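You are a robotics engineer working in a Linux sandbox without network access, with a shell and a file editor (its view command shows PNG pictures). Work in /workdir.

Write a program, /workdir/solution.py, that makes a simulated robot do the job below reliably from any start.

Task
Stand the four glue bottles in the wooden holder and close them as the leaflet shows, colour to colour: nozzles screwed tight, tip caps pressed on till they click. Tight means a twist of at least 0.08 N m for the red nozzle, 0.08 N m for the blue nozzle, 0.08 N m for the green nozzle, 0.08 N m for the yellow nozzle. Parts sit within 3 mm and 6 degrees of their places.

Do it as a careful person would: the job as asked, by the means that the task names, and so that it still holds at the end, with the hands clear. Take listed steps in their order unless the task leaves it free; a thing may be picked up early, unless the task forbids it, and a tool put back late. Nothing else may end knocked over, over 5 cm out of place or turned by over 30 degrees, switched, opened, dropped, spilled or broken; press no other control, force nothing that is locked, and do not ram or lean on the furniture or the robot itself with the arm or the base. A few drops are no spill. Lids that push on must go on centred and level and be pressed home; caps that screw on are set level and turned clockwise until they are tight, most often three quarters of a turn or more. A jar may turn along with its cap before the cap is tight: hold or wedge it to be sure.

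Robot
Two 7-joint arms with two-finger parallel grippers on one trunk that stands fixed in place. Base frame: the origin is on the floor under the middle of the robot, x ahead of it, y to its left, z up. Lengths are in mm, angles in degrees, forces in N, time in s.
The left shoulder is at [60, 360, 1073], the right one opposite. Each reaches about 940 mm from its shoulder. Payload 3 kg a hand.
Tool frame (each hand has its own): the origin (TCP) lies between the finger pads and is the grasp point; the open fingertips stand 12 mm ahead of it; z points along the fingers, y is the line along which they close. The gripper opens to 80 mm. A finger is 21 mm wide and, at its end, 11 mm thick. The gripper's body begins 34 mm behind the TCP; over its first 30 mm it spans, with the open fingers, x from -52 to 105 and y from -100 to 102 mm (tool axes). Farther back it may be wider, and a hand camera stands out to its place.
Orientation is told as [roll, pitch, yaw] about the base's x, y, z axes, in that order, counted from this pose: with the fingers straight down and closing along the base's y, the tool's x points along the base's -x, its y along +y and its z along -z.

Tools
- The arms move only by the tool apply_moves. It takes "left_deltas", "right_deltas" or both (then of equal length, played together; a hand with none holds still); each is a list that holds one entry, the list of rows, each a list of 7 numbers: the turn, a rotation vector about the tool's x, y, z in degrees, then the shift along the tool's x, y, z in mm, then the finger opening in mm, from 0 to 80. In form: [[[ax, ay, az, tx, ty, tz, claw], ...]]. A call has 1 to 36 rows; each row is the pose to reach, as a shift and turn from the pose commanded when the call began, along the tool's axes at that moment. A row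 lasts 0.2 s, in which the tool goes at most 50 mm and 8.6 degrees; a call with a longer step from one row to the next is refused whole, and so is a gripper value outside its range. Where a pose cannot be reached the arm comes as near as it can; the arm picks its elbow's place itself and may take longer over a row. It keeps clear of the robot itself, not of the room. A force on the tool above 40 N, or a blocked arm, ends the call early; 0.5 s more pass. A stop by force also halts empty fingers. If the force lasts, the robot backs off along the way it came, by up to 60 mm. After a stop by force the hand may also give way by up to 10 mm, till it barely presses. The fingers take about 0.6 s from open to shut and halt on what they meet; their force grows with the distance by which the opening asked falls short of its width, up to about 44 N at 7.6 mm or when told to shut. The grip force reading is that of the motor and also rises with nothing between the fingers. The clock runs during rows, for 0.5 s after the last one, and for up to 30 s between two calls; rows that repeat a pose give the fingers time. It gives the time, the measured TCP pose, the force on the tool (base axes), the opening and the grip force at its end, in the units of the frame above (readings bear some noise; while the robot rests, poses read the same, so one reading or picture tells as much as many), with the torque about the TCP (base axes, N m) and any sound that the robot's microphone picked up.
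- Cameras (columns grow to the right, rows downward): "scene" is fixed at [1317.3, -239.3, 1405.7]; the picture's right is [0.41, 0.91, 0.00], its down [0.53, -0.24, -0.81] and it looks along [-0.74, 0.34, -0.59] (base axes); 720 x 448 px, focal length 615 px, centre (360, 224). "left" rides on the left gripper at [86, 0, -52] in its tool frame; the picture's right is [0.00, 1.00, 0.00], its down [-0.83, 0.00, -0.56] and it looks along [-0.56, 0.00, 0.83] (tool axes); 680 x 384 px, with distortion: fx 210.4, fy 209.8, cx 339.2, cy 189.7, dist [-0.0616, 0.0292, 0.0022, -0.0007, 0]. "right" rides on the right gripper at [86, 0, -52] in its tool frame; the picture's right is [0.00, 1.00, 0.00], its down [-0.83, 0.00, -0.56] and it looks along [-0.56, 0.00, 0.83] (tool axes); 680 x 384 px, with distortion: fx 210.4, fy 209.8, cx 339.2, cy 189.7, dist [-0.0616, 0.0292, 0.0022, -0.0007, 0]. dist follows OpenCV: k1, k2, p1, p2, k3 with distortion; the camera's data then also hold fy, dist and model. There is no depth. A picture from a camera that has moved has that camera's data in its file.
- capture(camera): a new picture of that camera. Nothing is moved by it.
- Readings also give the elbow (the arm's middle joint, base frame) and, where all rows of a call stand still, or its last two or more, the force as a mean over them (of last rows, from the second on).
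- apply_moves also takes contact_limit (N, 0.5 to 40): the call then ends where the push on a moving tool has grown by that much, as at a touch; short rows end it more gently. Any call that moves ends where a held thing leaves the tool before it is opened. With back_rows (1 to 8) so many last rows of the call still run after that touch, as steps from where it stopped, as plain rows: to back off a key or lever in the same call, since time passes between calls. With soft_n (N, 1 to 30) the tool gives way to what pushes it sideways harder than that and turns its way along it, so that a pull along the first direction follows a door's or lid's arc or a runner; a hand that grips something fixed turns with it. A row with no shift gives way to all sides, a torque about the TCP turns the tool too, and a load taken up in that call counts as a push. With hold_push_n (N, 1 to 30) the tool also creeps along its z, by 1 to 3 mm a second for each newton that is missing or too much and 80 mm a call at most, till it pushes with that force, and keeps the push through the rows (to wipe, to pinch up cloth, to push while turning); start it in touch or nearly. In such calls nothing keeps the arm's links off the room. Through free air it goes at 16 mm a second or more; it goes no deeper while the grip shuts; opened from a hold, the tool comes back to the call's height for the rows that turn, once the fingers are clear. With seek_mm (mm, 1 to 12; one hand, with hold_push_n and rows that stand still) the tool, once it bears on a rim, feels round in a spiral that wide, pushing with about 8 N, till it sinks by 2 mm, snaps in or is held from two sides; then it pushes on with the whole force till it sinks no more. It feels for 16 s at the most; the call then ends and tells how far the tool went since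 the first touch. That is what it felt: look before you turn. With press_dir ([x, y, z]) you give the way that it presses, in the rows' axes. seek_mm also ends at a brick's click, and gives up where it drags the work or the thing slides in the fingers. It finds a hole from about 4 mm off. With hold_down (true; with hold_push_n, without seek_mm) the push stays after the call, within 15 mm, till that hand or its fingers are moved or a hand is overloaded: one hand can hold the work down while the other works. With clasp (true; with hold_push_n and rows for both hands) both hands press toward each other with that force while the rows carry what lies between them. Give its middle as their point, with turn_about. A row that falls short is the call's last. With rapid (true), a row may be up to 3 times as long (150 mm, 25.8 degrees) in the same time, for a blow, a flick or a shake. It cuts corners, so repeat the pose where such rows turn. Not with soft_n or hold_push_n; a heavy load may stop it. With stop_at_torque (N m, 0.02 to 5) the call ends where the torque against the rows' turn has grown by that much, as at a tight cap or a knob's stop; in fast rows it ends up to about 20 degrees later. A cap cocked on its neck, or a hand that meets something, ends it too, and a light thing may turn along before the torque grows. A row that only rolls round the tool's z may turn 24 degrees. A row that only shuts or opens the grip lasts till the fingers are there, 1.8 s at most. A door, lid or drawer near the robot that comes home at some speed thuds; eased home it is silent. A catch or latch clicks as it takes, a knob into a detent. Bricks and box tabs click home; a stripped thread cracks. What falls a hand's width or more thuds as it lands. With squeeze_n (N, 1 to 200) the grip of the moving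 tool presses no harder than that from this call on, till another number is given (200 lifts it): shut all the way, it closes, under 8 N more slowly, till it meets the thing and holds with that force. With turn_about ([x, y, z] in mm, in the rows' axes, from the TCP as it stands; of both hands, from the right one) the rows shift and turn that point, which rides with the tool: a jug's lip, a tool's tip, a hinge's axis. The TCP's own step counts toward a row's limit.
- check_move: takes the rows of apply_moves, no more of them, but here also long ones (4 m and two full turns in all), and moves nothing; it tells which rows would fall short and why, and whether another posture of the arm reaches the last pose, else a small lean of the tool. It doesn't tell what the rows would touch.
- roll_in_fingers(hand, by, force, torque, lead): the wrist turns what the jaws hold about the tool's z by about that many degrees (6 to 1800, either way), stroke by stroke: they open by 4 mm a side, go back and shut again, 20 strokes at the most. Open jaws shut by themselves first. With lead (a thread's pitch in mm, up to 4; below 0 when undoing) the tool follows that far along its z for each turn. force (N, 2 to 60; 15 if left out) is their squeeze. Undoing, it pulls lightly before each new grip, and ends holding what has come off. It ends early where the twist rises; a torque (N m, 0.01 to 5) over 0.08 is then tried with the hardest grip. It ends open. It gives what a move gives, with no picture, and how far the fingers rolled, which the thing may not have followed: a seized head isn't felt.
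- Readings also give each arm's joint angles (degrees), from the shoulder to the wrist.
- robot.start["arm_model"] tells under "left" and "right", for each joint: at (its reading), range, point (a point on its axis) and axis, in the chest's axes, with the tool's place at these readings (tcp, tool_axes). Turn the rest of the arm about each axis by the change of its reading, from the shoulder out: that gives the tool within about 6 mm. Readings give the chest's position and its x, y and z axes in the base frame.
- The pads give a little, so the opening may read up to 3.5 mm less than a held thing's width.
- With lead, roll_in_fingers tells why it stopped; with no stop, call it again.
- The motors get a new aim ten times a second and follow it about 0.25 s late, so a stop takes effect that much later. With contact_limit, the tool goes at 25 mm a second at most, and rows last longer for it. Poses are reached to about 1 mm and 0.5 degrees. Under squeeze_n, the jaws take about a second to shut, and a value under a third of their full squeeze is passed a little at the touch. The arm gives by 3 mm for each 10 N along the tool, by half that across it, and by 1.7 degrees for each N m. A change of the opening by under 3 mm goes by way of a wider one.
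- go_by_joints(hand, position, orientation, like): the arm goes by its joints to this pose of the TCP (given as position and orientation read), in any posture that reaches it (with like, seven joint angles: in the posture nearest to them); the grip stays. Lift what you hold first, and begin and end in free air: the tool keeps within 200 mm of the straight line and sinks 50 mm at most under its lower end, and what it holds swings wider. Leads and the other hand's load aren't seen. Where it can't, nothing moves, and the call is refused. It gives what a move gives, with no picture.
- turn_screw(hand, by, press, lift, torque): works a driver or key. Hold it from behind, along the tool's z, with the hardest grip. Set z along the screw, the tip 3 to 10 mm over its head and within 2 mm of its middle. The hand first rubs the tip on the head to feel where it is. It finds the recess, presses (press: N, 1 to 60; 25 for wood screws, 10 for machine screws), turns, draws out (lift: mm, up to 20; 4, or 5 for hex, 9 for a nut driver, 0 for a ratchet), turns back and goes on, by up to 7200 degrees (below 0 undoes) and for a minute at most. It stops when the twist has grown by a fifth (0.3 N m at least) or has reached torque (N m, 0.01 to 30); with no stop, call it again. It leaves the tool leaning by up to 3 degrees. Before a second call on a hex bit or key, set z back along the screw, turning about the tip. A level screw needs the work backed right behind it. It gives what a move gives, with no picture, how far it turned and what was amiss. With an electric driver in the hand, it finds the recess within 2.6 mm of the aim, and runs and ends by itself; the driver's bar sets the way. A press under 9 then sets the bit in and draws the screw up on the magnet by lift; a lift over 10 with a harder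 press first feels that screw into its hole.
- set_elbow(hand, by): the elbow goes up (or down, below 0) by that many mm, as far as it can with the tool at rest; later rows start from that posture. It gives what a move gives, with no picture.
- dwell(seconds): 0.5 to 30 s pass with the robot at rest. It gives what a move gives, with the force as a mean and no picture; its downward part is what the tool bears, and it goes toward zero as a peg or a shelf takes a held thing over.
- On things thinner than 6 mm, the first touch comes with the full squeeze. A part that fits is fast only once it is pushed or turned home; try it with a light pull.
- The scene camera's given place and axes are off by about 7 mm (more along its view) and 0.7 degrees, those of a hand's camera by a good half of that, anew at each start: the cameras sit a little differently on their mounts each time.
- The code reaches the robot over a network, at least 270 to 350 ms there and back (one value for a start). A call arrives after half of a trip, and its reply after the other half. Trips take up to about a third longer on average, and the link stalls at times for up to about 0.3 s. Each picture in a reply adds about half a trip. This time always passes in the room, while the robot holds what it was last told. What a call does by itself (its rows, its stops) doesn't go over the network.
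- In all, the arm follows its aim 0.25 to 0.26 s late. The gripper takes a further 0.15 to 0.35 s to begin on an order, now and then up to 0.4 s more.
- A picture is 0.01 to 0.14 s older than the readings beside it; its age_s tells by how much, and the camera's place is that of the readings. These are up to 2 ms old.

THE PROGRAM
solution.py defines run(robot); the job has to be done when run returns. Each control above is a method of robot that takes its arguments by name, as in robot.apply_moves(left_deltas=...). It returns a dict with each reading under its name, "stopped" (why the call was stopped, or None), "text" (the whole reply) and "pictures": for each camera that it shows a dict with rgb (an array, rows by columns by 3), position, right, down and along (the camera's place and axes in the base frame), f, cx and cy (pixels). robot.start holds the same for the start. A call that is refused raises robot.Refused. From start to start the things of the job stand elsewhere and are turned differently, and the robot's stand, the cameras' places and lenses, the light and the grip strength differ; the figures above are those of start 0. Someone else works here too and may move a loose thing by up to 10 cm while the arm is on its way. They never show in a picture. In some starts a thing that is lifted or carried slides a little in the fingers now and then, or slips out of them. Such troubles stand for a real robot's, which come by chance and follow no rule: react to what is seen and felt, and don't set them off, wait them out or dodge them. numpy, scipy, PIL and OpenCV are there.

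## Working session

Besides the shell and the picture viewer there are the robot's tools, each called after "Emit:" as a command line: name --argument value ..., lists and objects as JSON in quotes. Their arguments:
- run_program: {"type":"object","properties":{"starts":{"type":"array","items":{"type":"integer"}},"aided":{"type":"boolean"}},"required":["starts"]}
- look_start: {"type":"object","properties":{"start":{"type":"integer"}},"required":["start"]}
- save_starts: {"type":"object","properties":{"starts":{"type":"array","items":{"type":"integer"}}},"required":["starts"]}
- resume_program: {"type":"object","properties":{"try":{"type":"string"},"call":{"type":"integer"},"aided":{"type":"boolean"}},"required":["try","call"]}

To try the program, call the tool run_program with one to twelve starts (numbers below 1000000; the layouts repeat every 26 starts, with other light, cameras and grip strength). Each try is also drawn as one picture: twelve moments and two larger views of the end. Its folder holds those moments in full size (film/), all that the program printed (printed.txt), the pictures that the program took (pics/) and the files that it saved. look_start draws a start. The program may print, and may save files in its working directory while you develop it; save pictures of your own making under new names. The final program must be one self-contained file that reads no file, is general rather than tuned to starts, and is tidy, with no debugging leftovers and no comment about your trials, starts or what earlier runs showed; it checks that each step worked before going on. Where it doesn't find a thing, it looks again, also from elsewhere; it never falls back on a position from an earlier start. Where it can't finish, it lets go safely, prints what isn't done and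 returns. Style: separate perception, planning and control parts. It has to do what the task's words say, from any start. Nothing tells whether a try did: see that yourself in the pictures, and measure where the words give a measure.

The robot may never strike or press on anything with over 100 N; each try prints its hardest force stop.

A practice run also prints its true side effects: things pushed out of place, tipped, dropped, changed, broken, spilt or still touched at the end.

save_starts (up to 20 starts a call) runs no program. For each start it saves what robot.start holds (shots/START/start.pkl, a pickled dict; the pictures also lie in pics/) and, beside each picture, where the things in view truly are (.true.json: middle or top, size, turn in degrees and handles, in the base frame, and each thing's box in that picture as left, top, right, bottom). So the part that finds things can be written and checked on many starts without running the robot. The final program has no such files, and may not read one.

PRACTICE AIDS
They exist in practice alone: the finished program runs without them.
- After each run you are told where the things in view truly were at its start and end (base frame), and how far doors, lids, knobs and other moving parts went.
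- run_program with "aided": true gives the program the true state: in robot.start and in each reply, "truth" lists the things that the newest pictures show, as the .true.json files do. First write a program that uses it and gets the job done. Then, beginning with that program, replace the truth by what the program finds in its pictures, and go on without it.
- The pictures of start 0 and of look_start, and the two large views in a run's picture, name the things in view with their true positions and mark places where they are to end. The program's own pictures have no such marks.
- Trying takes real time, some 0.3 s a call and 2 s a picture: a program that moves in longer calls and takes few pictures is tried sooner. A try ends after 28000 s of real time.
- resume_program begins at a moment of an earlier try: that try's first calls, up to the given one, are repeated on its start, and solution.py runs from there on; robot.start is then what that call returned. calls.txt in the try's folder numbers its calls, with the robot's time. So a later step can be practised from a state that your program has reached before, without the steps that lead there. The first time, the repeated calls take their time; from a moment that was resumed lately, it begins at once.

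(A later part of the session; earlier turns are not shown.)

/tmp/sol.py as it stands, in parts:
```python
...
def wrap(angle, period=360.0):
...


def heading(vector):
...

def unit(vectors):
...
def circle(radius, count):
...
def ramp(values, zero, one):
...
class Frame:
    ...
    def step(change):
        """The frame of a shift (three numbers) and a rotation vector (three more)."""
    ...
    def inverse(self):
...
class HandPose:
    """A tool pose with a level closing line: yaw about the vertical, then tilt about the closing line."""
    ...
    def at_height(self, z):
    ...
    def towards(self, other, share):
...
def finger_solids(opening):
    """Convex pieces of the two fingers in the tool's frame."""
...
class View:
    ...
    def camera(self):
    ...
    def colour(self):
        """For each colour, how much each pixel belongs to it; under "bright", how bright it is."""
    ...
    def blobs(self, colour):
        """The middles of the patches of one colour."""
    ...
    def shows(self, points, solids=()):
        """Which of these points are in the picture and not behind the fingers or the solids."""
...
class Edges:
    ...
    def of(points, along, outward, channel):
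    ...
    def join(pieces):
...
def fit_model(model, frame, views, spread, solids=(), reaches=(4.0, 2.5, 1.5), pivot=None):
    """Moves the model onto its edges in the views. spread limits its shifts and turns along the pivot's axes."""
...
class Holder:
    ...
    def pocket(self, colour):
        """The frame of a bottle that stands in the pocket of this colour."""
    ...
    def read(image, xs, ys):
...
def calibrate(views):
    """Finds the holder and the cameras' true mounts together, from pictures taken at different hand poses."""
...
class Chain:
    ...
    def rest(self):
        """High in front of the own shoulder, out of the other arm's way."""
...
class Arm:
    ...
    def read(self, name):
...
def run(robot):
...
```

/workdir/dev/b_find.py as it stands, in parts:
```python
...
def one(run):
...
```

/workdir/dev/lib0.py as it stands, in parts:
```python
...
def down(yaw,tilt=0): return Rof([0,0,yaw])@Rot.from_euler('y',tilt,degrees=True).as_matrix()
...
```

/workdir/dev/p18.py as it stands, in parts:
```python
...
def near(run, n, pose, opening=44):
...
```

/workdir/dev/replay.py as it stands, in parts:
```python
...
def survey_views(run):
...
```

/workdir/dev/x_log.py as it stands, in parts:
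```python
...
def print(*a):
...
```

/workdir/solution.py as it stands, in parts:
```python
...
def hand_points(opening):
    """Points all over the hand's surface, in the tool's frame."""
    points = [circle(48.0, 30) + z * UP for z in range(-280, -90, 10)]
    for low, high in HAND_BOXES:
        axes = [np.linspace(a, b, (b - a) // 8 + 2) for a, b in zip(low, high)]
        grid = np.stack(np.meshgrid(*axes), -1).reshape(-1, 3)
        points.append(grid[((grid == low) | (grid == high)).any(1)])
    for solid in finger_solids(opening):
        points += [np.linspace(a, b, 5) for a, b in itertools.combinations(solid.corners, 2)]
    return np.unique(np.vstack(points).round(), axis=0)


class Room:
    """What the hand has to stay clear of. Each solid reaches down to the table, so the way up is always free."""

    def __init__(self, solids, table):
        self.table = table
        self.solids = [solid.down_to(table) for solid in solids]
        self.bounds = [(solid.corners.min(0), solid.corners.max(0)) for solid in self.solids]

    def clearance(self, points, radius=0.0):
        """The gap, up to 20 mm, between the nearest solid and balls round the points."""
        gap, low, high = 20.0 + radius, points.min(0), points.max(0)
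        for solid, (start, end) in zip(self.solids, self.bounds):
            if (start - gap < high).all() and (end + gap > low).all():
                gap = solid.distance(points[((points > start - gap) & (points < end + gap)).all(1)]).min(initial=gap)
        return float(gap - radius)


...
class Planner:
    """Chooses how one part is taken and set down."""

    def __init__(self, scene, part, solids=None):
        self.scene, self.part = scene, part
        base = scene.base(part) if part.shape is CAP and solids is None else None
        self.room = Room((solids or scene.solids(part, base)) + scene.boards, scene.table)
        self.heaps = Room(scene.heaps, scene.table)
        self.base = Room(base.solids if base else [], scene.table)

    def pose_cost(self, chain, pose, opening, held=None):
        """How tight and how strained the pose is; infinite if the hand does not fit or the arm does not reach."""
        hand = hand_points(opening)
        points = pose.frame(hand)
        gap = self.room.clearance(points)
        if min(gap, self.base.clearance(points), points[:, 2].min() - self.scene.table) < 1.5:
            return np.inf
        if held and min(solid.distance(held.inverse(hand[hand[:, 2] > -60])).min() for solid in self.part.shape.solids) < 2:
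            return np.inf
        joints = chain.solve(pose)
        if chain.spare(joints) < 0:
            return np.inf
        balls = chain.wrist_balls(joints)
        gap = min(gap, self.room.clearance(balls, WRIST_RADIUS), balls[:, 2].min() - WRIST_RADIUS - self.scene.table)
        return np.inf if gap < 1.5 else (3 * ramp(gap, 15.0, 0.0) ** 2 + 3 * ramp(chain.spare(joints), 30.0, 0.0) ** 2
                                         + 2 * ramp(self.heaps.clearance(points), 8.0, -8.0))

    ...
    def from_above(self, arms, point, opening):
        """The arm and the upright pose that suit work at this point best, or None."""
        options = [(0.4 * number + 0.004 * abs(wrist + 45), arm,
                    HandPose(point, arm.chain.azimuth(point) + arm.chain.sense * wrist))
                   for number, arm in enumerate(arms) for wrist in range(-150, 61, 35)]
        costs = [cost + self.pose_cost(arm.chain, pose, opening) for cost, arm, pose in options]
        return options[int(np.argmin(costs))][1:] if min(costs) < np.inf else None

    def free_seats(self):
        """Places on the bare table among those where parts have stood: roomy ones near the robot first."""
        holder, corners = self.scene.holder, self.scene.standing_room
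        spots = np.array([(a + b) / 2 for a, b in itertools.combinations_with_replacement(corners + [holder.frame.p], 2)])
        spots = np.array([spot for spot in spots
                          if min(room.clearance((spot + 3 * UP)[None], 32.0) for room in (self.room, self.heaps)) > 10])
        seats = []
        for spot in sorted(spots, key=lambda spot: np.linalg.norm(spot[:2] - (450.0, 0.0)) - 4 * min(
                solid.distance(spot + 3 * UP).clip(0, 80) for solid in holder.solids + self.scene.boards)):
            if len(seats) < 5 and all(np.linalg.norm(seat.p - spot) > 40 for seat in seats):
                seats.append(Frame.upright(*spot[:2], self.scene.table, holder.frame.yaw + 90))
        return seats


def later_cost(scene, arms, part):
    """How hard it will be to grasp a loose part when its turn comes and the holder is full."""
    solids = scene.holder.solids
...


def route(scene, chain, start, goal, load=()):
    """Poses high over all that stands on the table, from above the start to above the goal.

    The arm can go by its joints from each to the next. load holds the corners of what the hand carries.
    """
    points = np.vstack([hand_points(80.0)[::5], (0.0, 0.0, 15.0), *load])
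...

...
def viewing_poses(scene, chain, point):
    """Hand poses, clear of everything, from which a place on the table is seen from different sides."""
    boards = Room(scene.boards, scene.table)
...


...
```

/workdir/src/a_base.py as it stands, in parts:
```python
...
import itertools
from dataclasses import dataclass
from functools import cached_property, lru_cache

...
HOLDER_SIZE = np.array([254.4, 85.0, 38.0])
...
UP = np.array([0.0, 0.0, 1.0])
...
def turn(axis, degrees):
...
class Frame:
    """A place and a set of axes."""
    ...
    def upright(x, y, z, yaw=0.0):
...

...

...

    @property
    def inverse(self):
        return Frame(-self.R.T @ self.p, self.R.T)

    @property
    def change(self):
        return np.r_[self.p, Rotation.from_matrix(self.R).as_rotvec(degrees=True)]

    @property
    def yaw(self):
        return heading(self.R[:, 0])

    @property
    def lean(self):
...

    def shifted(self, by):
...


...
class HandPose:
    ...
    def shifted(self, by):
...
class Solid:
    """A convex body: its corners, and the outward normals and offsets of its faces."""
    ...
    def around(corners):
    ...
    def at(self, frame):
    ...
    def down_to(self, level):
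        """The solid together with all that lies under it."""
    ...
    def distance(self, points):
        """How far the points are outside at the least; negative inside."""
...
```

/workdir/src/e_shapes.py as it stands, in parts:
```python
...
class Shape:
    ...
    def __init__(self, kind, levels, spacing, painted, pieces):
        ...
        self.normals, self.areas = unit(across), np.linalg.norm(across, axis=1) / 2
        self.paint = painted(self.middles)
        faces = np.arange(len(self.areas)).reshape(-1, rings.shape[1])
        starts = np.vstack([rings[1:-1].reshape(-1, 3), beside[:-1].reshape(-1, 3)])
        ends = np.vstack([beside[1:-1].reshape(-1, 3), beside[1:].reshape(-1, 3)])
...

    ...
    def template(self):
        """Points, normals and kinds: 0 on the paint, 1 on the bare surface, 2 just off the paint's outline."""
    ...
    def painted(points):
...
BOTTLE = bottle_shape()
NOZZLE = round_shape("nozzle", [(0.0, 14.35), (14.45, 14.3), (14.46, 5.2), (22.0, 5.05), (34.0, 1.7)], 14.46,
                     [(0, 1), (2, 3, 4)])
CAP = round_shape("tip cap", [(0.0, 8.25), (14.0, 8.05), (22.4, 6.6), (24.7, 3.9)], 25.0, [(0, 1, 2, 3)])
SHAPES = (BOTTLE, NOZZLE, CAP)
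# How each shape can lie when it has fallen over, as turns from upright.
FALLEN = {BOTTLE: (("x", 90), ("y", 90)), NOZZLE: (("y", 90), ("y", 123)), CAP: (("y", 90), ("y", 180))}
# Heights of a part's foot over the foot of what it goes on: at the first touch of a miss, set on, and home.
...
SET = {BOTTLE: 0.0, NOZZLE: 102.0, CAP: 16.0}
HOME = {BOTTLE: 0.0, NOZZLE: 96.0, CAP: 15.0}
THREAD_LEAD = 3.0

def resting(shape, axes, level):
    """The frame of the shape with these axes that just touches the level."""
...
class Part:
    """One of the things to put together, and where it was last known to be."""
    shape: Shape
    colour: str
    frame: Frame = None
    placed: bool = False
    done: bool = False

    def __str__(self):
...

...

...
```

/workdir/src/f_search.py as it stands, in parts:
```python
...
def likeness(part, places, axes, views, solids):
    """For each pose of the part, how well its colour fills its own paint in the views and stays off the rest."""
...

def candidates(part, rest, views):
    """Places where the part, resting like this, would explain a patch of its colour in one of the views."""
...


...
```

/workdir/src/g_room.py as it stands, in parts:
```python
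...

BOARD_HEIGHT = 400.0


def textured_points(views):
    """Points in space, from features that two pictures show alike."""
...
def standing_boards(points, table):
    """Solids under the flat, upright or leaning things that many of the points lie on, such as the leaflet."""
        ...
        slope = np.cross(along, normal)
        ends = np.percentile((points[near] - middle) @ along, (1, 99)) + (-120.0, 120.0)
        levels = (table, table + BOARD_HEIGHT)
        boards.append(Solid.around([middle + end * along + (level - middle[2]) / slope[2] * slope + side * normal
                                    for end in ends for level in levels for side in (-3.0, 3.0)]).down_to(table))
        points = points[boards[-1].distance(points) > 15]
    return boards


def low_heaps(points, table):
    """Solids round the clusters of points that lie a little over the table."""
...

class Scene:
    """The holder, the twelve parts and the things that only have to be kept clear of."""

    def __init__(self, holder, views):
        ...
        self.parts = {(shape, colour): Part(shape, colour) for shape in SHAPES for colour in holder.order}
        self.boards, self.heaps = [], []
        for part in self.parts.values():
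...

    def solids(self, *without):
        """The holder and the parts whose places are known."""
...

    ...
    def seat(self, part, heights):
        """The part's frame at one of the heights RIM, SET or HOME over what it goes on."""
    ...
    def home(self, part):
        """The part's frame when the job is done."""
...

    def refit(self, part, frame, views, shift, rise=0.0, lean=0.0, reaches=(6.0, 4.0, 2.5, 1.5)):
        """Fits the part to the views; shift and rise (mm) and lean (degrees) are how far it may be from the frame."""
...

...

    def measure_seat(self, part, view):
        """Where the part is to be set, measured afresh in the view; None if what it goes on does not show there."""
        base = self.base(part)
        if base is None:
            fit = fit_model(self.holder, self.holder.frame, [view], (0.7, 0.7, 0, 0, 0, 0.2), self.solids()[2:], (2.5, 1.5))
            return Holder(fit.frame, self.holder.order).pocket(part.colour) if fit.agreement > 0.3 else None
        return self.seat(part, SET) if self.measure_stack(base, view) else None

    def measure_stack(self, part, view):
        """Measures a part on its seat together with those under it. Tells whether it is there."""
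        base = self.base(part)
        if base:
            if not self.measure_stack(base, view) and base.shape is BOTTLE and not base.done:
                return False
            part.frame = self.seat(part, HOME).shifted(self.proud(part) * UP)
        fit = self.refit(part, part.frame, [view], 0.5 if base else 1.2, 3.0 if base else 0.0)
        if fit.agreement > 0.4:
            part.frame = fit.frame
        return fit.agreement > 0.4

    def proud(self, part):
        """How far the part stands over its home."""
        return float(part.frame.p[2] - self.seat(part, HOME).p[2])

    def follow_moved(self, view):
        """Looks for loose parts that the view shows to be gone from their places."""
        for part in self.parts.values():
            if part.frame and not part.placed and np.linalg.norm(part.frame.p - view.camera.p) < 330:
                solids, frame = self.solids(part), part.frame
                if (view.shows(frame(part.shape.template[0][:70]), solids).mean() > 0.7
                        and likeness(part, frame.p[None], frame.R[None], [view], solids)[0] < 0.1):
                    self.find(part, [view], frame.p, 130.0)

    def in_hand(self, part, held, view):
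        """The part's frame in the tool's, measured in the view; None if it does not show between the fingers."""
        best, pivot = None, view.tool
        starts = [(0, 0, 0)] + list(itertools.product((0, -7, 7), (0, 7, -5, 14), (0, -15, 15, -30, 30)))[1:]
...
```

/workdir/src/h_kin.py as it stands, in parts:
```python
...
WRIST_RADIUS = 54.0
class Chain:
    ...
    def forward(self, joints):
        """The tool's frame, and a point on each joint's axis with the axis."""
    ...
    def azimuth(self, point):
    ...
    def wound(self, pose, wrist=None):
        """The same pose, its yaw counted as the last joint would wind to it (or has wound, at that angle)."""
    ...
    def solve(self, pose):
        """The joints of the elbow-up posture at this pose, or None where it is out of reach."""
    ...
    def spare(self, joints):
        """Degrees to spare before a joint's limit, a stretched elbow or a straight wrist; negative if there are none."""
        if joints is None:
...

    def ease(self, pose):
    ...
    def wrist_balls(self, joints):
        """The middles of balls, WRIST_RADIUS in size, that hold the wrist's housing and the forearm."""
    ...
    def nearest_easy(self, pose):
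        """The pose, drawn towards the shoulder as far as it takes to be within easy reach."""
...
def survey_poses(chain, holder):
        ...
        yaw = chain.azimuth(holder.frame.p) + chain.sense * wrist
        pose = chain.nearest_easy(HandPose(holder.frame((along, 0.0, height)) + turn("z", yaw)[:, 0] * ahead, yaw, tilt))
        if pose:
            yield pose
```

```bash
cd /workdir && python3 - <<'E'
import re
p='src/f_search.py'; s=open(p).read()
s=s[:s.index("def candidates(")]+'''def candidates(part, height, views):
    """Points at this height that the views show in the part's colour."""
    spots = [np.zeros((0, 3))]
    for view in views:
        patches = view.blobs(part.colour)
        if len(patches):
            rays = view.rays(patches)
            rays = rays[rays[:, 2] < -0.3]
            spots.append(view.camera.p + rays * ((height - view.camera.p[2]) / rays[:, 2:]))
    spots = np.vstack(spots)
    return spots[np.unique(np.floor(spots[:, :2] / 6), axis=0, return_index=True)[1]]


def best_apart(shape, middles, axes, scores, count):
    """The numbers of the best poses, leaving out each that is much like a better one."""
    broad = (axes[:, :, None, 0] * axes[:, None, :, 0]).reshape(-1, 9) * (shape is BOTTLE)
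    marks = np.c_[middles / shape.size[0] * 2, 1.5 * axes[:, :, 2], 1.5 * broad]
    chosen, left = [], np.argsort(-scores)
    while len(left) and len(chosen) < count:
        chosen.append(left[0])
        left = left[np.linalg.norm(marks[left] - marks[left[0]], axis=1) > 1]
    return np.array(chosen)


def search(part, rests, views, solids, near, radius):
    """The likeliest few poses of the part round a place, each with its likeness.

    It sets out from the given ways to rest. A single one is kept to; from several, the pose may stray every way.
    """
    shape, chance, loose = part.shape, np.random.default_rng(0), len(rests) > 1
    spins = turn("z", np.arange(0.0, 360.0 if loose else 180.0, 30.0 if loose or shape is BOTTLE else 180.0)[:, None])
    seeds = [(spot, spin @ rest.R) for rest in rests for spot in candidates(part, rest(shape.middle)[2], views)
             if np.linalg.norm((spot - near)[:2]) < radius for spin in spins]
    if not seeds:
        return []
    middles, axes = map(np.array, zip(*seeds))
    shifts, turns = np.array([1, 1, 0.5 * loose]) * shape.size[0] / 6, np.array([0.7 * loose, 0.7 * loose, 1]) * 15.0
    for keep, spread in ((20, 1.0), (12, 0.8), (8, 0.5), (6, 0.3), (5, 0.15), (5, 0.0)):
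        places = middles - axes @ shape.middle
        scores = likeness(part, places, axes, views, solids)
        scores -= np.min([solid.distance(middles) for solid in solids], axis=0) < 3
        best = best_apart(shape, middles, axes, scores, keep)
        found = [(Frame(places[k], axes[k]), float(scores[k])) for k in best]
        parents = np.repeat(best, 16 + 24 * loose)
        strays = spread * chance.normal(size=(2, len(parents), 3))
        middles = np.vstack([middles[best], middles[parents] + shifts * strays[0]])
        axes = np.vstack([axes[best], Rotation.from_rotvec(turns * strays[1], degrees=True).as_matrix() @ axes[parents]])
    return found
'''
open(p,'w').write(s)

p='src/e_shapes.py'; s=open(p).read()
s=s.replace('''        self.paint = painted(self.middles)
''','''        self.paint = painted(self.middles)
        self.middle = self.middles[self.paint].mean(0)
''')
s=s.replace('''FALLEN = {BOTTLE: (("x", 90), ("y", 90)), NOZZLE: (("y", 90), ("y", 123)), CAP: (("y", 90), ("y", 180))}''',
'''FALLEN = {BOTTLE: (("x", 90), ("y", 90), ("x", 65), ("x", 110)), NOZZLE: (("y", 90), ("y", 123)),
          CAP: (("y", 90), ("y", 180))}''')
s=s.replace('''    """One of the things to put together, and where it was last known to be."""
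    shape: Shape
    colour: str
    frame: Frame = None
    placed: bool = False
    done: bool = False
''','''    """One of the things to put together: where it is, if that is known, and how the work on it has gone."""
    shape: Shape
    colour: str
    frame: Frame = None
    last_place: np.ndarray = None
    placed: bool = False
    done: bool = False
    setbacks: int = 0
    failed_grasps: list = field(default_factory=list)
''')
s=s.replace('''    @property
    def solids(self):
        return [solid.at(self.frame) for solid in self.shape.solids] if self.frame else []
''','''    @property
    def solids(self):
        return [solid.at(self.frame) for solid in self.shape.solids] if self.frame else []

    @property
    def fallen(self):
        return self.frame is not None and self.frame.lean > 12

    def forget(self, place=None):
        """Notes that the part is no longer where it was; it was last at this place, if one is given."""
        self.last_place = self.frame.p if place is None else place
        self.frame, self.placed, self.done = None, False, False
''')
open(p,'w').write(s)
p='src/a_base.py'; s=open(p).read()
s=s.replace("from dataclasses import dataclass\n","from dataclasses import dataclass, field\n")
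open(p,'w').write(s)

p='src/g_room.py'; s=open(p).read()
s=s.replace('''        ends = np.percentile((points[near] - middle) @ along, (1, 99)) + (-120.0, 120.0)
        levels = (table, table + BOARD_HEIGHT)
        boards.append(Solid.around([middle + end * along + (level - middle[2]) / slope[2] * slope + side * normal
                                    for end in ends for level in levels for side in (-3.0, 3.0)]).down_to(table))
        points = points[boards[-1].distance(points) > 15]
''','''        ends = np.percentile((points[near] - middle) @ along, (1, 99)) + (-120.0, 120.0)
        levels = (table, table + BOARD_HEIGHT)
        board = Solid.around([middle + end * along + (level - middle[2]) / slope[2] * slope + side * normal
                              for end in ends for level in levels for side in (-3.0, 3.0)]).down_to(table)
        if np.percentile(points[near, 2], 90) > table + BOTTLE.size[2]:
            boards.append(board)
            near |= board.distance(points) < 15
        points = points[~near]
''')
a=s.index("    def refit("); b=s.index("    def measure_seat(")
s=s[:a]+'''    def refit(self, part, frame, views, shift, rise=0.0, lean=0.0):
        """Fits the part to the views; shift and rise (mm) and lean (degrees) are how far it may be from the frame."""
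        spread = (shift, shift, rise, lean, lean, 2 * shift * (part.shape is BOTTLE or frame.lean > 5))
        pivot = Frame.upright(*frame(part.shape.middle))
        return fit_model(part, frame, views, spread, self.solids(part), (6.0, 4.0, 2.5, 1.5), pivot)

    def find(self, part, views, near, radius, fallen=False):
        """Searches the views for the part round a place, and notes where it is if it shows clearly."""
        standing = [resting(part.shape, np.eye(3), self.table)]
        lying = [resting(part.shape, turn(*how), self.table + height)
                 for how in FALLEN[part.shape] for height in (0.0, HOLDER_SIZE[2])]
        best = (CLEARLY_SEEN, None)
        for rests, play in [(standing, 0.0)] + fallen * [(standing + lying, 6.0)]:
            for frame, score in search(part, rests, views, self.solids(part), near, radius):
                if score > 0.2 and best[0] < 0.75:
                    fit = self.refit(part, frame, views, 4.0, play, 2 * play)
                    merit = fit.agreement + 0.25 * score - 0.01 * play
                    best = max(best, (merit, fit.frame), key=lambda option: option[0])
        part.frame = best[1] or part.frame
        return best[1] is not None

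    def find_on_seat(self, part, views):
        """Whether a part whose place is not known sits where it belongs."""
        if self.base(part) is None or self.base(part).done:
            part.frame = self.seat(part, SET)
            part.placed = self.measure_stack(part, views) and self.looks_like(part, views) > 0.2
            part.frame = part.frame if part.placed else None
        return part.placed

    def looks_like(self, part, views):
        return likeness(part, part.frame.p[None], part.frame.R[None], views, self.solids(part))[0]

    def confirm(self, part, view):
        """Whether the part is about where it was; if so, its place is made exact."""
        fit = self.refit(part, part.frame, [view], 4.0)
        if fit.agreement > 0.45:
            part.frame = fit.frame
        return fit.agreement > 0.45

'''+s[b:]
s=s.replace("BOARD_HEIGHT = 400.0\n","BOARD_HEIGHT = 400.0\n")
s=s.replace('''class Scene:
    """The holder, the twelve''','''CLEARLY_SEEN = 0.55


class Scene:
    """The holder, the twelve''')
a=s.index("    def measure_seat("); b=s.index("    def in_hand(")
s=s[:a]+'''    def measure_seat(self, part, view):
        """Where the part is to be set, measured afresh in the view; None if what it goes on does not show there."""
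        if self.base(part):
            return self.seat(part, SET) if self.measure_stack(self.base(part), [view]) else None
        parts = [solid for other in self.parts.values() for solid in other.solids]
        fit = fit_model(self.holder, self.holder.frame, [view], (0.7, 0.7, 0, 0, 0, 0.2), parts, (2.5, 1.5))
        return Holder(fit.frame, self.holder.order).pocket(part.colour) if fit.agreement > 0.3 else None

    def measure_stack(self, part, views):
        """Measures a part on its seat together with those under it. Tells whether it is there."""
        base = self.base(part)
        if base:
            proud = self.proud(part)
            self.measure_stack(base, views)
            part.frame = self.seat(part, HOME).shifted(proud * UP)
        fit = self.refit(part, part.frame, views, 0.5 if base else 1.2, 3.0 if base else 0.0)
        if fit.agreement > 0.4:
            part.frame = fit.frame
        return fit.agreement > 0.4

    def proud(self, part):
        """How far the part stands over its home."""
        return float(part.frame.p[2] - self.seat(part, HOME).p[2])

    def follow_moved(self, views):
        """Looks for the loose parts that the views show to be gone from their places."""
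        for part in self.parts.values():
            if part.frame and not part.placed:
                points, solids = part.frame(part.shape.template[0][:70]), self.solids(part)
                showing = [view for view in views if np.linalg.norm(part.frame.p - view.camera.p) < 330
                           and view.shows(points, solids).mean() > 0.7]
                if showing and (self.looks_like(part, showing) < 0.1 or len(showing) > 1
                                and self.refit(part, part.frame, showing, 1.0).agreement < 0.4):
                    self.find(part, views, part.frame.p, 160.0, fallen=len(views) > 1)

'''+s[b:]
open(p,'w').write(s)
E
cd dev; OMP_NUM_THREADS=1 timeout 570 python3 b_find.py | cut -c1-110
```

```text
015_start1 5+21s [] boards u-277..682 v260 heaps (211,-28) (253,188)
015_start13 5+18s [] boards  heaps (236,-74) (202,154) (236,-10) (232,51) (129,272) (19,274) (-145,264)
015_start5 4+18s [] boards u-259..303 v223 heaps (218,173) (223,-27)
015_start8 5+20s [] boards  heaps (226,179) (-104,280) (220,-110) (266,-0) (44,275)
017_start14 5+25s [] boards  heaps (199,-114) (234,150) (-164,257) (229,-6) (245,60) (28,257) (-177,368) (-158
017_start15 6+22s [] boards u-313..307 v233 heaps (234,180) (213,-88)
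017_start16 6+25s [] boards  heaps (214,-99) (220,178) (87,246) (-191,251) (-69,261) (-151,365)
017_start17 5+24s [] boards  heaps (-120,278) (247,199) (208,-108) (56,286)
017_start18 5+28s [] boards  heaps (227,-112) (221,-7) (227,185) (-111,260)
017_start19 7+25s [] boards  heaps (218,-75) (234,169) (23,275) (-139,277)
017_start20 5+19s [] boards  heaps (187,-119) (225,171) (227,26) (26,258) (-127,257) (-201,274)
017_start21 5+22s [] boards u-305..195 v210 heaps (189,-111) (214,34) (223,126)
017_start24 5+17s [] boards  heaps (227,157) (225,-78) (-138,257) (184,234) (38,251) (269,-6)
017_start5 5+17s [] boards u-266..316 v219 heaps (224,174) (220,-40)
022_start26 4+18s [] boards u-193..348 v239 heaps (209,12) (272,127) (-55,-119) (240,180) (226,-156)
022_start28 5+16s [] boards  heaps (224,150) (-189,276) (199,8)
022_start29 4+19s [] boards  heaps (204,-101) (218,183) (232,25) (46,264) (-110,261) (51,-89) (-135,317) (25,-
022_start30 4+22s [] boards  heaps (204,-62) (-194,274) (46,273)
022_start32 6+17s [] boards u-215..692 v230 heaps (218,-112) (230,-10)
022_start33 4+15s [] boards  heaps (242,54) (231,134) (194,-121) (39,268) (-67,263) (123,-131)
022_start35 4+19s [] boards  heaps (217,-102) (221,164) (-174,317) (-183,270) (29,275)
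022_start36 4+19s [] boards u-273..301 v240 heaps (205,-40) (428,301) (229,122) (-65,124)
022_start37 5+23s [] boards u-315..313 v163 heaps (216,-118)
022_start38 6+25s [] boards u-242..394 v248 heaps (224,-104) (214,-17)
```

```bash
cd /workdir && python3 - <<'E'
p='src/g_room.py'; s=open(p).read()
s=s.replace("if np.percentile(points[near, 2], 90) > table + BOTTLE.size[2]:","if np.ptp(np.percentile(points[near] @ along, (10, 90))) > 1.5 * BOTTLE.size[0]:")
open(p,'w').write(s)
E
cd dev; cat > b_board.py <<'E'
from replay import *
from multiprocessing import Pool
def cal(run):
    V=survey_views(run); fn=f'/tmp/cal_{run}.pkl'; M={v.hand:v.mount for v in V[2:]}
    if not os.path.exists(fn):
        H=calibrate(V); pickle.dump((H.frame.p,H.frame.yaw,H.order,{c:M[c].error.change for c in M}),open(fn,'wb'))
    hp,hy,order,E=pickle.load(open(fn,'rb'))
    for c in E: M[c].error=Frame.step(E[c])
    return V,Holder(Frame.upright(*hp,hy),order)
def one(run):
    V,H=cal(run); P=textured_points(V); P=P[np.linalg.norm(P-H.frame.p,axis=1)<700]; out=[]
    for b in standing_boards(P,H.table):
        n=b.normals[(b.normals[:,2]>0.05)&(b.normals[:,2]<0.95)]; k=np.nonzero((b.normals[:,2]>0.05)&(b.normals[:,2]<0.95))[0][0]
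        on=P[(np.abs(P@b.normals[k]+b.offsets[k]+3)<4)&(b.distance(P)<3)&(P[:,2]>H.table+20)]
        out.append(f"n{len(on)} lean{np.degrees(np.arcsin(n[0,2])):.0f} yaw{wrap(heading(n[0])+90-H.frame.yaw):.0f} v{H.frame.inverse(b.corners)[:,1].min():.0f} z{np.percentile(on[:,2]-H.table,90):.0f}")
    return run[4:]+' '+' / '.join(out)
if __name__=='__main__':
    runs=sys.argv[1:] or sorted(os.path.basename(d) for p in ('015','017','022') for d in glob.glob(f'../runs/{p}_*'))
    with Pool(2,maxtasksperchild=2) as P: print('; '.join(P.map(one,runs)))
E
OMP_NUM_THREADS=1 timeout 570 python3 b_board.py
```

```text
multiprocessing.pool.RemoteTraceback: 
"""
Traceback (most recent call last):
  File "/workdir/dev/b_board.py", line 15, in one
    out.append(f"n{len(on)} lean{np.degrees(np.arcsin(n[0,2])):.0f} yaw{wrap(heading(n[0])+90-H.frame.yaw):.0f} v{H.frame.inverse(b.corners)[:,1].min():.0f} z{np.percentile(on[:,2]-H.table,90):.0f}")
                                                                                                                                                               ~~~~~~~~~~~~~^^^^^^^^^^^^^^^^^^^^
IndexError: index -1 is out of bounds for axis 0 with size 0
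"""

The above exception was the direct cause of the following exception:

Traceback (most recent call last):
  File "/workdir/dev/b_board.py", line 19, in <module>
    with Pool(2,maxtasksperchild=2) as P: print('; '.join(P.map(one,runs)))
                                                          ~~~~~^^^^^^^^^^
IndexError: index -1 is out of bounds for axis 0 with size 0
```

```bash
cd /workdir/dev; python3 - <<'E'
s=open('b_board.py').read()
a=s.index("        n=b.normals["); b=s.index("    return run[4:]")
s=s[:a]+'''        Q=P[(b.distance(P)<3)&(P[:,2]>H.table+20)]; near=np.abs(Q@b.normals.T+b.offsets+3)<4; k=near.sum(0).argmax(); on=Q[near[:,k]]; n=b.normals[k]
        out.append(f"n{len(on)} lean{np.degrees(np.arcsin(n[2])):.0f} yaw{wrap(heading(n)+90-H.frame.yaw):.0f} v{H.frame.inverse(b.corners)[:,1].min():.0f} z{np.percentile(on[:,2]-H.table,90):.0f}")
'''+s[b:]
open('b_board.py','w').write(s)
E
OMP_NUM_THREADS=1 timeout 570 python3 b_board.py 2>&1 | tail -5
```

```text
start1 n274 lean31 yaw0 v264 z95 / n95 lean48 yaw-179 v-446 z41; start13 n255 lean29 yaw3 v238 z85 / n125 lean6 yaw179 v-78 z42 / n143 lean2 yaw-170 v-172 z57 / n87 lean-0 yaw166 v52 z78 / n60 lean53 yaw165 v-507 z41; start5 n382 lean31 yaw3 v222 z90 / n100 lean56 yaw-4 v-108 z42; start8 n160 lean15 yaw-0 v-50 z43 / n124 lean32 yaw-2 v247 z73 / n71 lean51 yaw-39 v-268 z64; start14 n361 lean33 yaw0 v236 z82 / n196 lean4 yaw28 v48 z58 / n166 lean55 yaw-2 v-98 z43; start15 n267 lean31 yaw4 v233 z117 / n135 lean17 yaw-0 v-52 z41 / n94 lean1 yaw-48 v-232 z71 / n70 lean13 yaw-5 v74 z85; start16 n239 lean33 yaw-3 v218 z97 / n180 lean56 yaw-2 v-111 z43; start17 n207 lean8 yaw-32 v34 z61 / n154 lean49 yaw-4 v-106 z42 / n42 lean48 yaw-3 v-206 z74; start18 n270 lean32 yaw-3 v222 z80 / n172 lean40 yaw-180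 v-341 z42 / n84 lean9 yaw13 v53 z83 / n52 lean52 yaw166 v-482 z43 / n22 lean62 yaw-139 v-578 z93; start19 n137 lean29 yaw-1 v250 z83 / n118 lean56 yaw-5 v-118 z42; start20 n479 lean32 yaw-0 v236 z82 / n106 lean45 yaw-2 v-83 z43 / n29 lean80 yaw21 v-548 z120; start21 n861 lean30 yaw-4 v198 z94 / n203 lean6 yaw-52 v-229 z70 / n111 lean39 yaw177 v-333 z43; start24 n423 lean33 yaw-4 v214 z92 / n158 lean15 yaw-37 v-204 z55 / n264 lean87 yaw29 v-875 z57; start5 n346 lean33 yaw3 v217 z110 / n89 lean33 yaw176 v-282 z42 / n68 lean14 yaw-159 v-57 z76; start26 n283 lean33 yaw-3 v234 z88 / n129 lean52 yaw-1 v-88 z42; start28 n438 lean31 yaw-5 v226 z90 / n157 lean3 yaw14 v82 z60 / n88 lean56 yaw-1 v-96 z41; start29 n442 lean31 yaw-2 v228 z86 / n240 lean58 yaw-4 v-117 z43; start30 n347 lean29 yaw-1 v254 z83 / n125 lean-0 yaw174 v-96 z76 / n72 lean8 yaw172 v-230 z69; start32 n280 lean31 yaw1 v234 z89 / n131 lean8 yaw-1 v-46 z41 / n43 lean10 yaw14 v54 z56; start33 n135 lean33 yaw3 v232 z90 / n76 lean14 yaw5 v-61 z43; start35 n330 lean30 yaw2 v247 z88 / n196 lean6 yaw10 v127 z61 / n128 lean53 yaw-180 v-512 z41 / n48 lean52 yaw2 v-33 z86; start36 n503 lean31 yaw-2 v242 z112 / n110 lean54 yaw-7 v-122 z41; start37 n983 lean31 yaw-6 v149 z90 / n196 lean54 yaw34 v-210 z58; start38 n308 lean3 yaw-28 v52 z58 / n225 lean32 yaw1 v247 z121 / n131 lean51 yaw-2 v-98 z42
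```

```bash
cd /workdir && python3 - <<'E'
p='src/g_room.py'; s=open(p).read()
a=s.index("        self.boards, self.heaps = [], []"); b=s.index("    def solids(self, *without)")
s=s[:a]+'''        for part in self.parts.values():
            self.find(part, views, holder.frame.p, 480.0)
        self.standing_room = [part.frame.p for part in self.parts.values() if part.frame]
        points = textured_points(views)
        self.unexplained = points[np.linalg.norm(points - holder.frame.p, axis=1) < 700]
        self.boards, self.heaps = [], []
        self.map_surroundings()

    def map_surroundings(self):
        """Makes boards and heaps of the points in space that belong to none of the known things."""
        for solid in self.solids():
            self.unexplained = self.unexplained[solid.distance(self.unexplained) > 12]
        points = self.unexplained
        self.boards = standing_boards(points, self.table)
        for board in self.boards:
            points = points[board.distance(points) > 15]
        self.heaps = low_heaps(points, self.table)

'''+s[b:]
open(p,'w').write(s)

p='src/h_kin.py'; s=open(p).read()
s=s.replace('''        """Degrees to spare before a joint's limit, a stretched elbow or a straight wrist; negative if there are none."""''','''        """Degrees to spare before a joint's limit, a stretched elbow or a straight wrist; negative if none."""''')
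s=s.replace('''        pose = chain.nearest_easy(HandPose(holder.frame((along, 0.0, height)) + turn("z", yaw)[:, 0] * ahead, yaw, tilt))
''','''        spot = holder.frame((along, 0.0, height)) + turn("z", yaw)[:, 0] * ahead
        pose = chain.nearest_easy(HandPose(spot, yaw, tilt))
''')
open(p,'w').write(s)
E
cat > src/i_plan.py <<'E'


# ======================================================================================================================
# Planning: room for the hand, grasps and routes
# ======================================================================================================================

GRIP_HEIGHT = {BOTTLE: 86.0, NOZZLE: 16.5, CAP: 16.0}
GRIP_GAP = 15.0
LEAST_GAP = 1.5
AWKWARD = 4.0
HEADROOM = 45.0
# The hand's body in the tool's frame. Boxes: the palm, the block behind it, the camera's bracket and the camera.
HAND_BOXES = (((-33, -101, -140), (33, 102, -34)), ((-54, -17, -98), (-33, 17, -44)),
              ((33, -15, -100), (80, 15, -55)), ((80, -15, -100), (105, 15, -47)))
HAND_BALLS = (((0.0, -53.8, -72.7), 50.5), ((0.0, 52.8, -79.7), 50.5))


@lru_cache(maxsize=None)
def hand_points(opening):
    """Points all over the hand's surface, in the tool's frame."""
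    points = [circle(48.0, 30) + z * UP for z in range(-280, -90, 12)]
    for low, high in HAND_BOXES:
        axes = [np.linspace(a, b, (b - a) // 9 + 2) for a, b in zip(low, high)]
        grid = np.stack(np.meshgrid(*axes), -1).reshape(-1, 3)
        points.append(grid[((grid == low) | (grid == high)).any(1)])
    for (middle, radius), angle in itertools.product(HAND_BALLS, np.radians(np.arange(-40, 91, 10))):
        points.append(circle(radius * np.cos(angle), int(36 * np.cos(angle)) + 1) + radius * np.sin(angle) * UP + middle)
    for solid in finger_solids(opening):
        points += [np.linspace(a, b, 5) for a, b in itertools.combinations(solid.corners, 2)]
    return np.unique(np.vstack(points).round(), axis=0)


class Room:
    """What the hand has to stay clear of. Each solid reaches down to the table, so the way up is always free."""

    def __init__(self, solids, table):
        self.solids = [solid.down_to(table) for solid in solids]
        self.bounds = [(solid.corners.min(0), solid.corners.max(0)) for solid in self.solids]

    def clearance(self, points, radius=0.0):
        """The gap, up to 20 mm, between the nearest solid and balls round the points."""
        gap, low, high = 20.0 + radius, points.min(0), points.max(0)
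        for solid, (start, end) in zip(self.solids, self.bounds):
            if gap > 0 and (start - gap < high).all() and (end + gap > low).all():
                gap = solid.distance(points[((points > start - gap) & (points < end + gap)).all(1)]).min(initial=gap)
        return float(gap - radius)


@dataclass
class Grasp:
    """A hand pose round a part, the part's width between the fingers, and how much less sure the hold is."""
    pose: HandPose
    width: float
    cost: float

    @property
    def opening(self):
        return float(min(round(self.width + GRIP_GAP), 80))


@dataclass
class Move:
    """A way to carry a part: the arm, the grasp, and the seats that the part can then be put on."""
    part: Part
    arm: object
    grasp: Grasp
    seats: list
    cost: float


def grip_lines(part, step):
    """Level lines square to the part's axis: their heights on the axis, headings, the widths there, and costs."""
    axes, size = part.frame.R, part.shape.size
    across = heading(axes[:, 2]) + 90
    if part.shape is not BOTTLE and abs(axes[2, 2]) > 0.97:
        height = GRIP_HEIGHT[part.shape] if axes[2, 2] > 0 else 6.0
        return [(height, line, size[0], 0.0) for line in np.arange(0.0, 180.0, 2 * step)]
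    if part.shape is not BOTTLE:
        return [(9.0, across, size[0], 0.0), (18.0, across, size[0], 0.5)]
    if not part.fallen:
        return [(GRIP_HEIGHT[BOTTLE], heading(axes[:, 1]), size[1], 0.0), (78.0, heading(axes[:, 0]), size[0], 3.0)]
    sides = [k for k in (0, 1) if abs(axes[2, k]) < 0.3]
    return [(101.0, across, NECK_WIDTH, 4.0)] + [(height, heading(axes[:, k]), size[k], cost) for k in sides
                                                 for height, cost in ((74.0, 0.0), (52.0, 0.5), (24.0, 1.5))]


def grasps(part, table, step):
    """The ways, step degrees apart, to take the part from above. Those like one that has failed cost more."""
    tilts = np.arange(-30.0, 53.0, step)
    for (height, line, width, cost), side, tilt in itertools.product(grip_lines(part, step), (-90, 90), tilts):
        lowest = table + 2.5 + 12 * np.cos(np.radians(tilt)) + 9 * abs(np.sin(np.radians(tilt)))
        point = part.frame((0.0, 0.0, height))
        pose = HandPose(point, line + side, tilt).at_height(max(point[2], lowest))
        unlike = [np.linalg.norm([*(pose.p - failed.p), wrap(pose.yaw - failed.yaw), 2 * (tilt - failed.tilt)])
                  for failed in part.failed_grasps]
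        yield Grasp(pose, width, cost + 0.04 * abs(tilt) + 5 * ramp(np.array(unlike), 50.0, 0.0).sum())


def standing_tilt(held):
    """The hand's tilt at which the held part (its frame in the tool's) is upright."""
    return float(np.degrees(np.arctan2(held.R[0, 2], -held.R[2, 2])))


def holding(held, seat, yaw):
    """The hand's pose at this yaw that stands the held part upright on the seat."""
    pose = HandPose(np.zeros(3), yaw, standing_tilt(held))
    return pose.shifted(seat.p - pose.frame(held.p))


def placings(shape, held, seat):
    """The hand's poses that put the held part on the seat. A seat with a level z is a place to lay it on the table."""
    if seat.lean > 45:
        poses = []
        for tilt in wrap(standing_tilt(held) + np.array([-90.0, 90.0])):
            axis = HandPose(np.zeros(3), 0.0, tilt).frame.R @ held.R[:, 2]
            pose = HandPose(np.zeros(3), heading(seat.R[:, 2]) - heading(axis), tilt)
            lying = resting(shape, pose.frame.R @ held.R, seat.p[2])
            poses.append(pose.shifted(seat.p * (1, 1, 0) + lying.p - pose.frame(held.p)))
        return poses
    if shape is BOTTLE:
        yaws = seat.yaw - (holding(held, seat, 0.0).frame @ held).yaw + np.array([0.0, 180.0])
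    else:
        yaws = seat.yaw + np.arange(0.0, 360.0, 30.0)
    return [holding(held, seat, yaw) for yaw in yaws]


class Planner:
    """Chooses how one part is taken and set down."""

    def __init__(self, scene, part, solids=None):
        self.scene, self.part = scene, part
        base = scene.base(part) if part.shape is CAP and solids is None else None
        self.room = Room((solids or scene.solids(part, base)) + scene.boards, scene.table)
        self.heaps = Room(scene.heaps, scene.table)
        self.base = Room(base.solids if base else [], scene.table)

    def pose_cost(self, chain, pose, opening, held=None):
        """How tight and how strained the pose is; infinite if the hand does not fit or the arm does not reach."""
        hand, table = hand_points(opening), self.scene.table
        points = pose.frame(hand)
        gap = self.room.clearance(points)
        if gap < LEAST_GAP or min(self.base.clearance(points), points[:, 2].min() - table) < LEAST_GAP:
            return np.inf
        if held and any(solid.distance(held.inverse(hand[hand[:, 2] > -70])).min() < LEAST_GAP
                        for solid in self.part.shape.solids):
            return np.inf
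        joints = chain.solve(pose)
        if chain.spare(joints) < 0:
            return np.inf
        balls = chain.wrist_balls(joints)
        gap = min(gap, self.room.clearance(balls, WRIST_RADIUS), balls[:, 2].min() - WRIST_RADIUS - table)
        if gap < LEAST_GAP:
            return np.inf
        return (3 * ramp(gap, 15.0, 0.0) ** 2 + 3 * ramp(chain.spare(joints), 30.0, 0.0) ** 2
                + 2 * ramp(self.heaps.clearance(points), 8.0, -8.0))

    def placing(self, chain, held, opening, seats, yaw):
        """The cheapest way (cost, seat, pose) to put the held part on one of the seats, coming from this yaw."""
        best = (np.inf, None, None)
        for number, seat in enumerate(seats):
            steepest = 92.0 if seat.p[2] < self.scene.table + 1 else 55.0
            options = [chain.wound(pose) for pose in placings(self.part.shape, held, seat) if abs(pose.tilt) < steepest]
            for pose in sorted(options, key=lambda pose: abs(pose.yaw - yaw)):
                cost = 0.1 * number + 0.002 * abs(pose.yaw - yaw) + 0.02 * abs(pose.tilt)
                if cost < best[0]:
                    cost += self.pose_cost(chain, pose, opening, held)
                    best = min(best, (cost, seat, pose), key=lambda option: option[0])
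        return best

    def carrying(self, arms, seats=None, steps=(7.5, 2.5)):
        """The cheapest move onto one of the seats, or without seats the cheapest grasp. The first arm is preferred."""
        best, onward = Move(self.part, None, None, seats, np.inf), {}
        for step in steps:
            for grasp in sorted(grasps(self.part, self.scene.table, step), key=lambda grasp: grasp.cost):
                held = grasp.pose.frame.inverse @ self.part.frame
                hold = (*(held.p / 4).round(), round(standing_tilt(held) / 2),
                        *(held.R[1] * (self.part.shape is BOTTLE)).round())
                for number, arm in enumerate(arms):
                    pose = arm.chain.wound(grasp.pose)
                    cost = grasp.cost + 0.4 * number + 0.001 * abs(pose.yaw - arm.pose.yaw)
                    if cost + onward.get((arm, hold), 0.0) < best.cost:
                        cost += self.pose_cost(arm.chain, pose, grasp.opening, held)
                        if seats is not None and cost < best.cost and (arm, hold) not in onward:
                            onward[arm, hold] = self.placing(arm.chain, held, grasp.opening, seats, pose.yaw)[0]
                        cost += onward.get((arm, hold), 0.0)
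                        if cost < best.cost:
                            best = Move(self.part, arm, grasp, seats, cost)
            if best.cost < AWKWARD + 2 * (seats is not None):
                break
        return best

    def next_move(self, arms, aside):
        """The move that gets the part farthest: onto its seat, else upright onto the table, else to lie better."""
        choices = [self.free_seats, lambda: self.lying_seats(arms)]
        if not aside:
            choices.insert(0, lambda: [self.scene.seat(self.part, SET)])
        moves = (self.carrying(arms, seats) for seats in (choice() for choice in choices) if seats)
        return next((move for move in moves if move.arm), None)

    def followed(self, move, before):
        """The move, adjusted after the part has been seen a little off its frame before; None if it no longer does."""
        now = self.part.frame
        point = before.inverse(move.grasp.pose.p)
        spin = 0.0 if self.part.shape is not BOTTLE and now.lean < 5 else heading((now.R @ before.R.T)[:, 0])
        grasp = Grasp(HandPose(now(point), move.grasp.pose.yaw + spin, move.grasp.pose.tilt), move.grasp.width, 0.0)
        held = grasp.pose.frame.inverse @ now
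        if self.pose_cost(move.arm.chain, move.arm.chain.wound(grasp.pose), grasp.opening, held) < np.inf:
            return Move(self.part, move.arm, grasp, move.seats, move.cost)
        return None

    def from_above(self, arms, point, opening):
        """The arm and the upright pose that suit work at this point best, or None."""
        options = [(0.4 * number + 0.004 * abs(wrist + 45), arm,
                    HandPose(point, arm.chain.azimuth(point) + arm.chain.sense * wrist))
                   for number, arm in enumerate(arms) for wrist in range(-150, 61, 15)]
        costs = [cost + self.pose_cost(arm.chain, pose, opening) for cost, arm, pose in options]
        return options[int(np.argmin(costs))][1:] if min(costs) < np.inf else None

    def free_spots(self):
        """Places on the bare table among those where parts have stood: roomy ones near the robot first."""
        scene, chosen = self.scene, []
        corners = scene.standing_room + [scene.holder.frame.p]
        spots = [(a + b) / 2 for a, b in itertools.combinations_with_replacement(corners, 2)]
        spots = [spot for spot in spots
                 if min(room.clearance((spot + 3 * UP)[None], 32.0) for room in (self.room, self.heaps)) > 10]

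        def hardship(spot):
            room = min(solid.distance(spot + 3 * UP) for solid in scene.holder.solids + scene.boards)
            return np.linalg.norm(spot[:2] - (450.0, 0.0)) - 4 * min(room, 80.0)

        for spot in sorted(spots, key=hardship):
            if len(chosen) < 7 and all(np.linalg.norm(other - spot) > 40 for other in chosen):
                chosen.append(spot)
        return chosen

    def free_seats(self):
        """Frames in which the part could stand on the bare table."""
        yaws = self.scene.holder.frame.yaw + np.array([90.0, 0.0] if self.part.shape is BOTTLE else [0.0])
        return [Frame.upright(*spot[:2], self.scene.table, yaw) for spot in self.free_spots() for yaw in yaws]

    def lying_seats(self, arms):
        """A few places to lay a fallen part, from which it could be stood up."""
        shape, seats, standing = self.part.shape, [], self.free_seats()
        for spot, yaw in itertools.product(self.free_spots(), np.arange(0.0, 360.0, 45.0)):
            if len(seats) == 4 or not self.part.fallen:
                break
            lying = resting(shape, turn("z", yaw) @ turn("x", 90), self.scene.table)
            trial = Part(shape, self.part.colour, lying.shifted((spot - lying(shape.middle)) * (1, 1, 0)))
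            if (min(room.clearance(trial.frame(shape.seams[::7])) for room in (self.room, self.heaps)) > 12 and
                    Planner(self.scene, trial, self.scene.solids(self.part)).carrying(arms, standing, (7.5,)).arm):
                seats.append(Frame(trial.frame.p * (1, 1, 0) + self.scene.table * UP, trial.frame.R))
        return seats


def later_cost(scene, arms, part):
    """How hard it will be to grasp a loose part when its turn comes and the holder is full."""
    solids = scene.holder.solids
    for other in scene.parts.values():
        stage = SHAPES.index(other.shape) - SHAPES.index(part.shape)
        if other is not part:
            solids += [solid.at(scene.home(other)) for solid in other.shape.solids] if stage <= 0 else other.solids
    return Planner(scene, part, solids).carrying(arms).cost


def route(scene, chain, start, goal, load=()):
    """Poses high over all that stands on the table, from above the start to above the goal.

    The arm can go by its joints from each to the next. load holds the corners of what the hand carries.
    """
    points = np.vstack([hand_points(80.0)[::5], (0.0, 0.0, 15.0), *load])
    goal, boards = chain.wound(goal), Room(scene.boards, scene.table)
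    poses = [start.towards(goal, share) for share in np.linspace(0, 1, 7)]
    top = max(scene.table + BOTTLE.size[2], *(solid.corners[:, 2].max() for solid in scene.solids()))
    height = top + HEADROOM + max(-(points @ pose.frame.R.T)[:, 2].min() for pose in poses)
    poses = [pose.at_height(max(pose.p[2], height)) for pose in poses]
    anchor = chain.shoulder + 450.0 * unit((scene.holder.frame.p - chain.shoulder) * (1, 1, 0))

    def clear(frame):
        return frame(points)[:, 2].min() > top + HEADROOM / 2 and boards.clearance(frame(points)) > 12

    def drawn_in(pose):
        options = (pose.shifted(share * (anchor - pose.p) * (1, 1, 0)) for share in np.linspace(0, 1, 8))
        return next((option for option in options if chain.ease(option) > 3 and clear(option.frame)), pose)

    def legs(first, last):
        ends = chain.solve(poses[first]), chain.solve(poses[last])
        if last - first == 1 or all(end is not None for end in ends) and all(
                clear(chain.forward(joints)[0]) for joints in np.linspace(*ends, 9)[1:-1]):
            return [poses[last]]
        middle = (first + last) // 2
        poses[middle] = drawn_in(poses[middle])
        return legs(first, middle) + legs(middle, last)

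    return [poses[0], *legs(0, len(poses) - 1)]


def viewing_poses(scene, chain, point):
    """Hand poses, clear of everything, from which a place on the table is seen from different sides."""
    boards = Room(scene.boards, scene.table)
    for wrist, height in ((0, 210), (-170, 190), (-85, 230), (80, 200), (-40, 280), (-130, 280)):
        yaw = chain.azimuth(point) + chain.sense * wrist
        above = HandPose(point * (1, 1, 0) + (scene.table + height) * UP, yaw, 10.0)
        inward = unit((scene.holder.frame.p - point) * (1, 1, 0))
        options = (chain.nearest_easy(above.shifted(distance * inward)) for distance in (0, 50, 100))
        yield from itertools.islice(
            (pose for pose in options if pose and boards.clearance(pose.frame(hand_points(80.0))) > 15), 1)
E
sed -i 's/^THREAD_LEAD = 3.0/THREAD_LEAD = 3.0\nNECK_WIDTH = 22.0/' src/e_shapes.py
```

```text
(no output)
```

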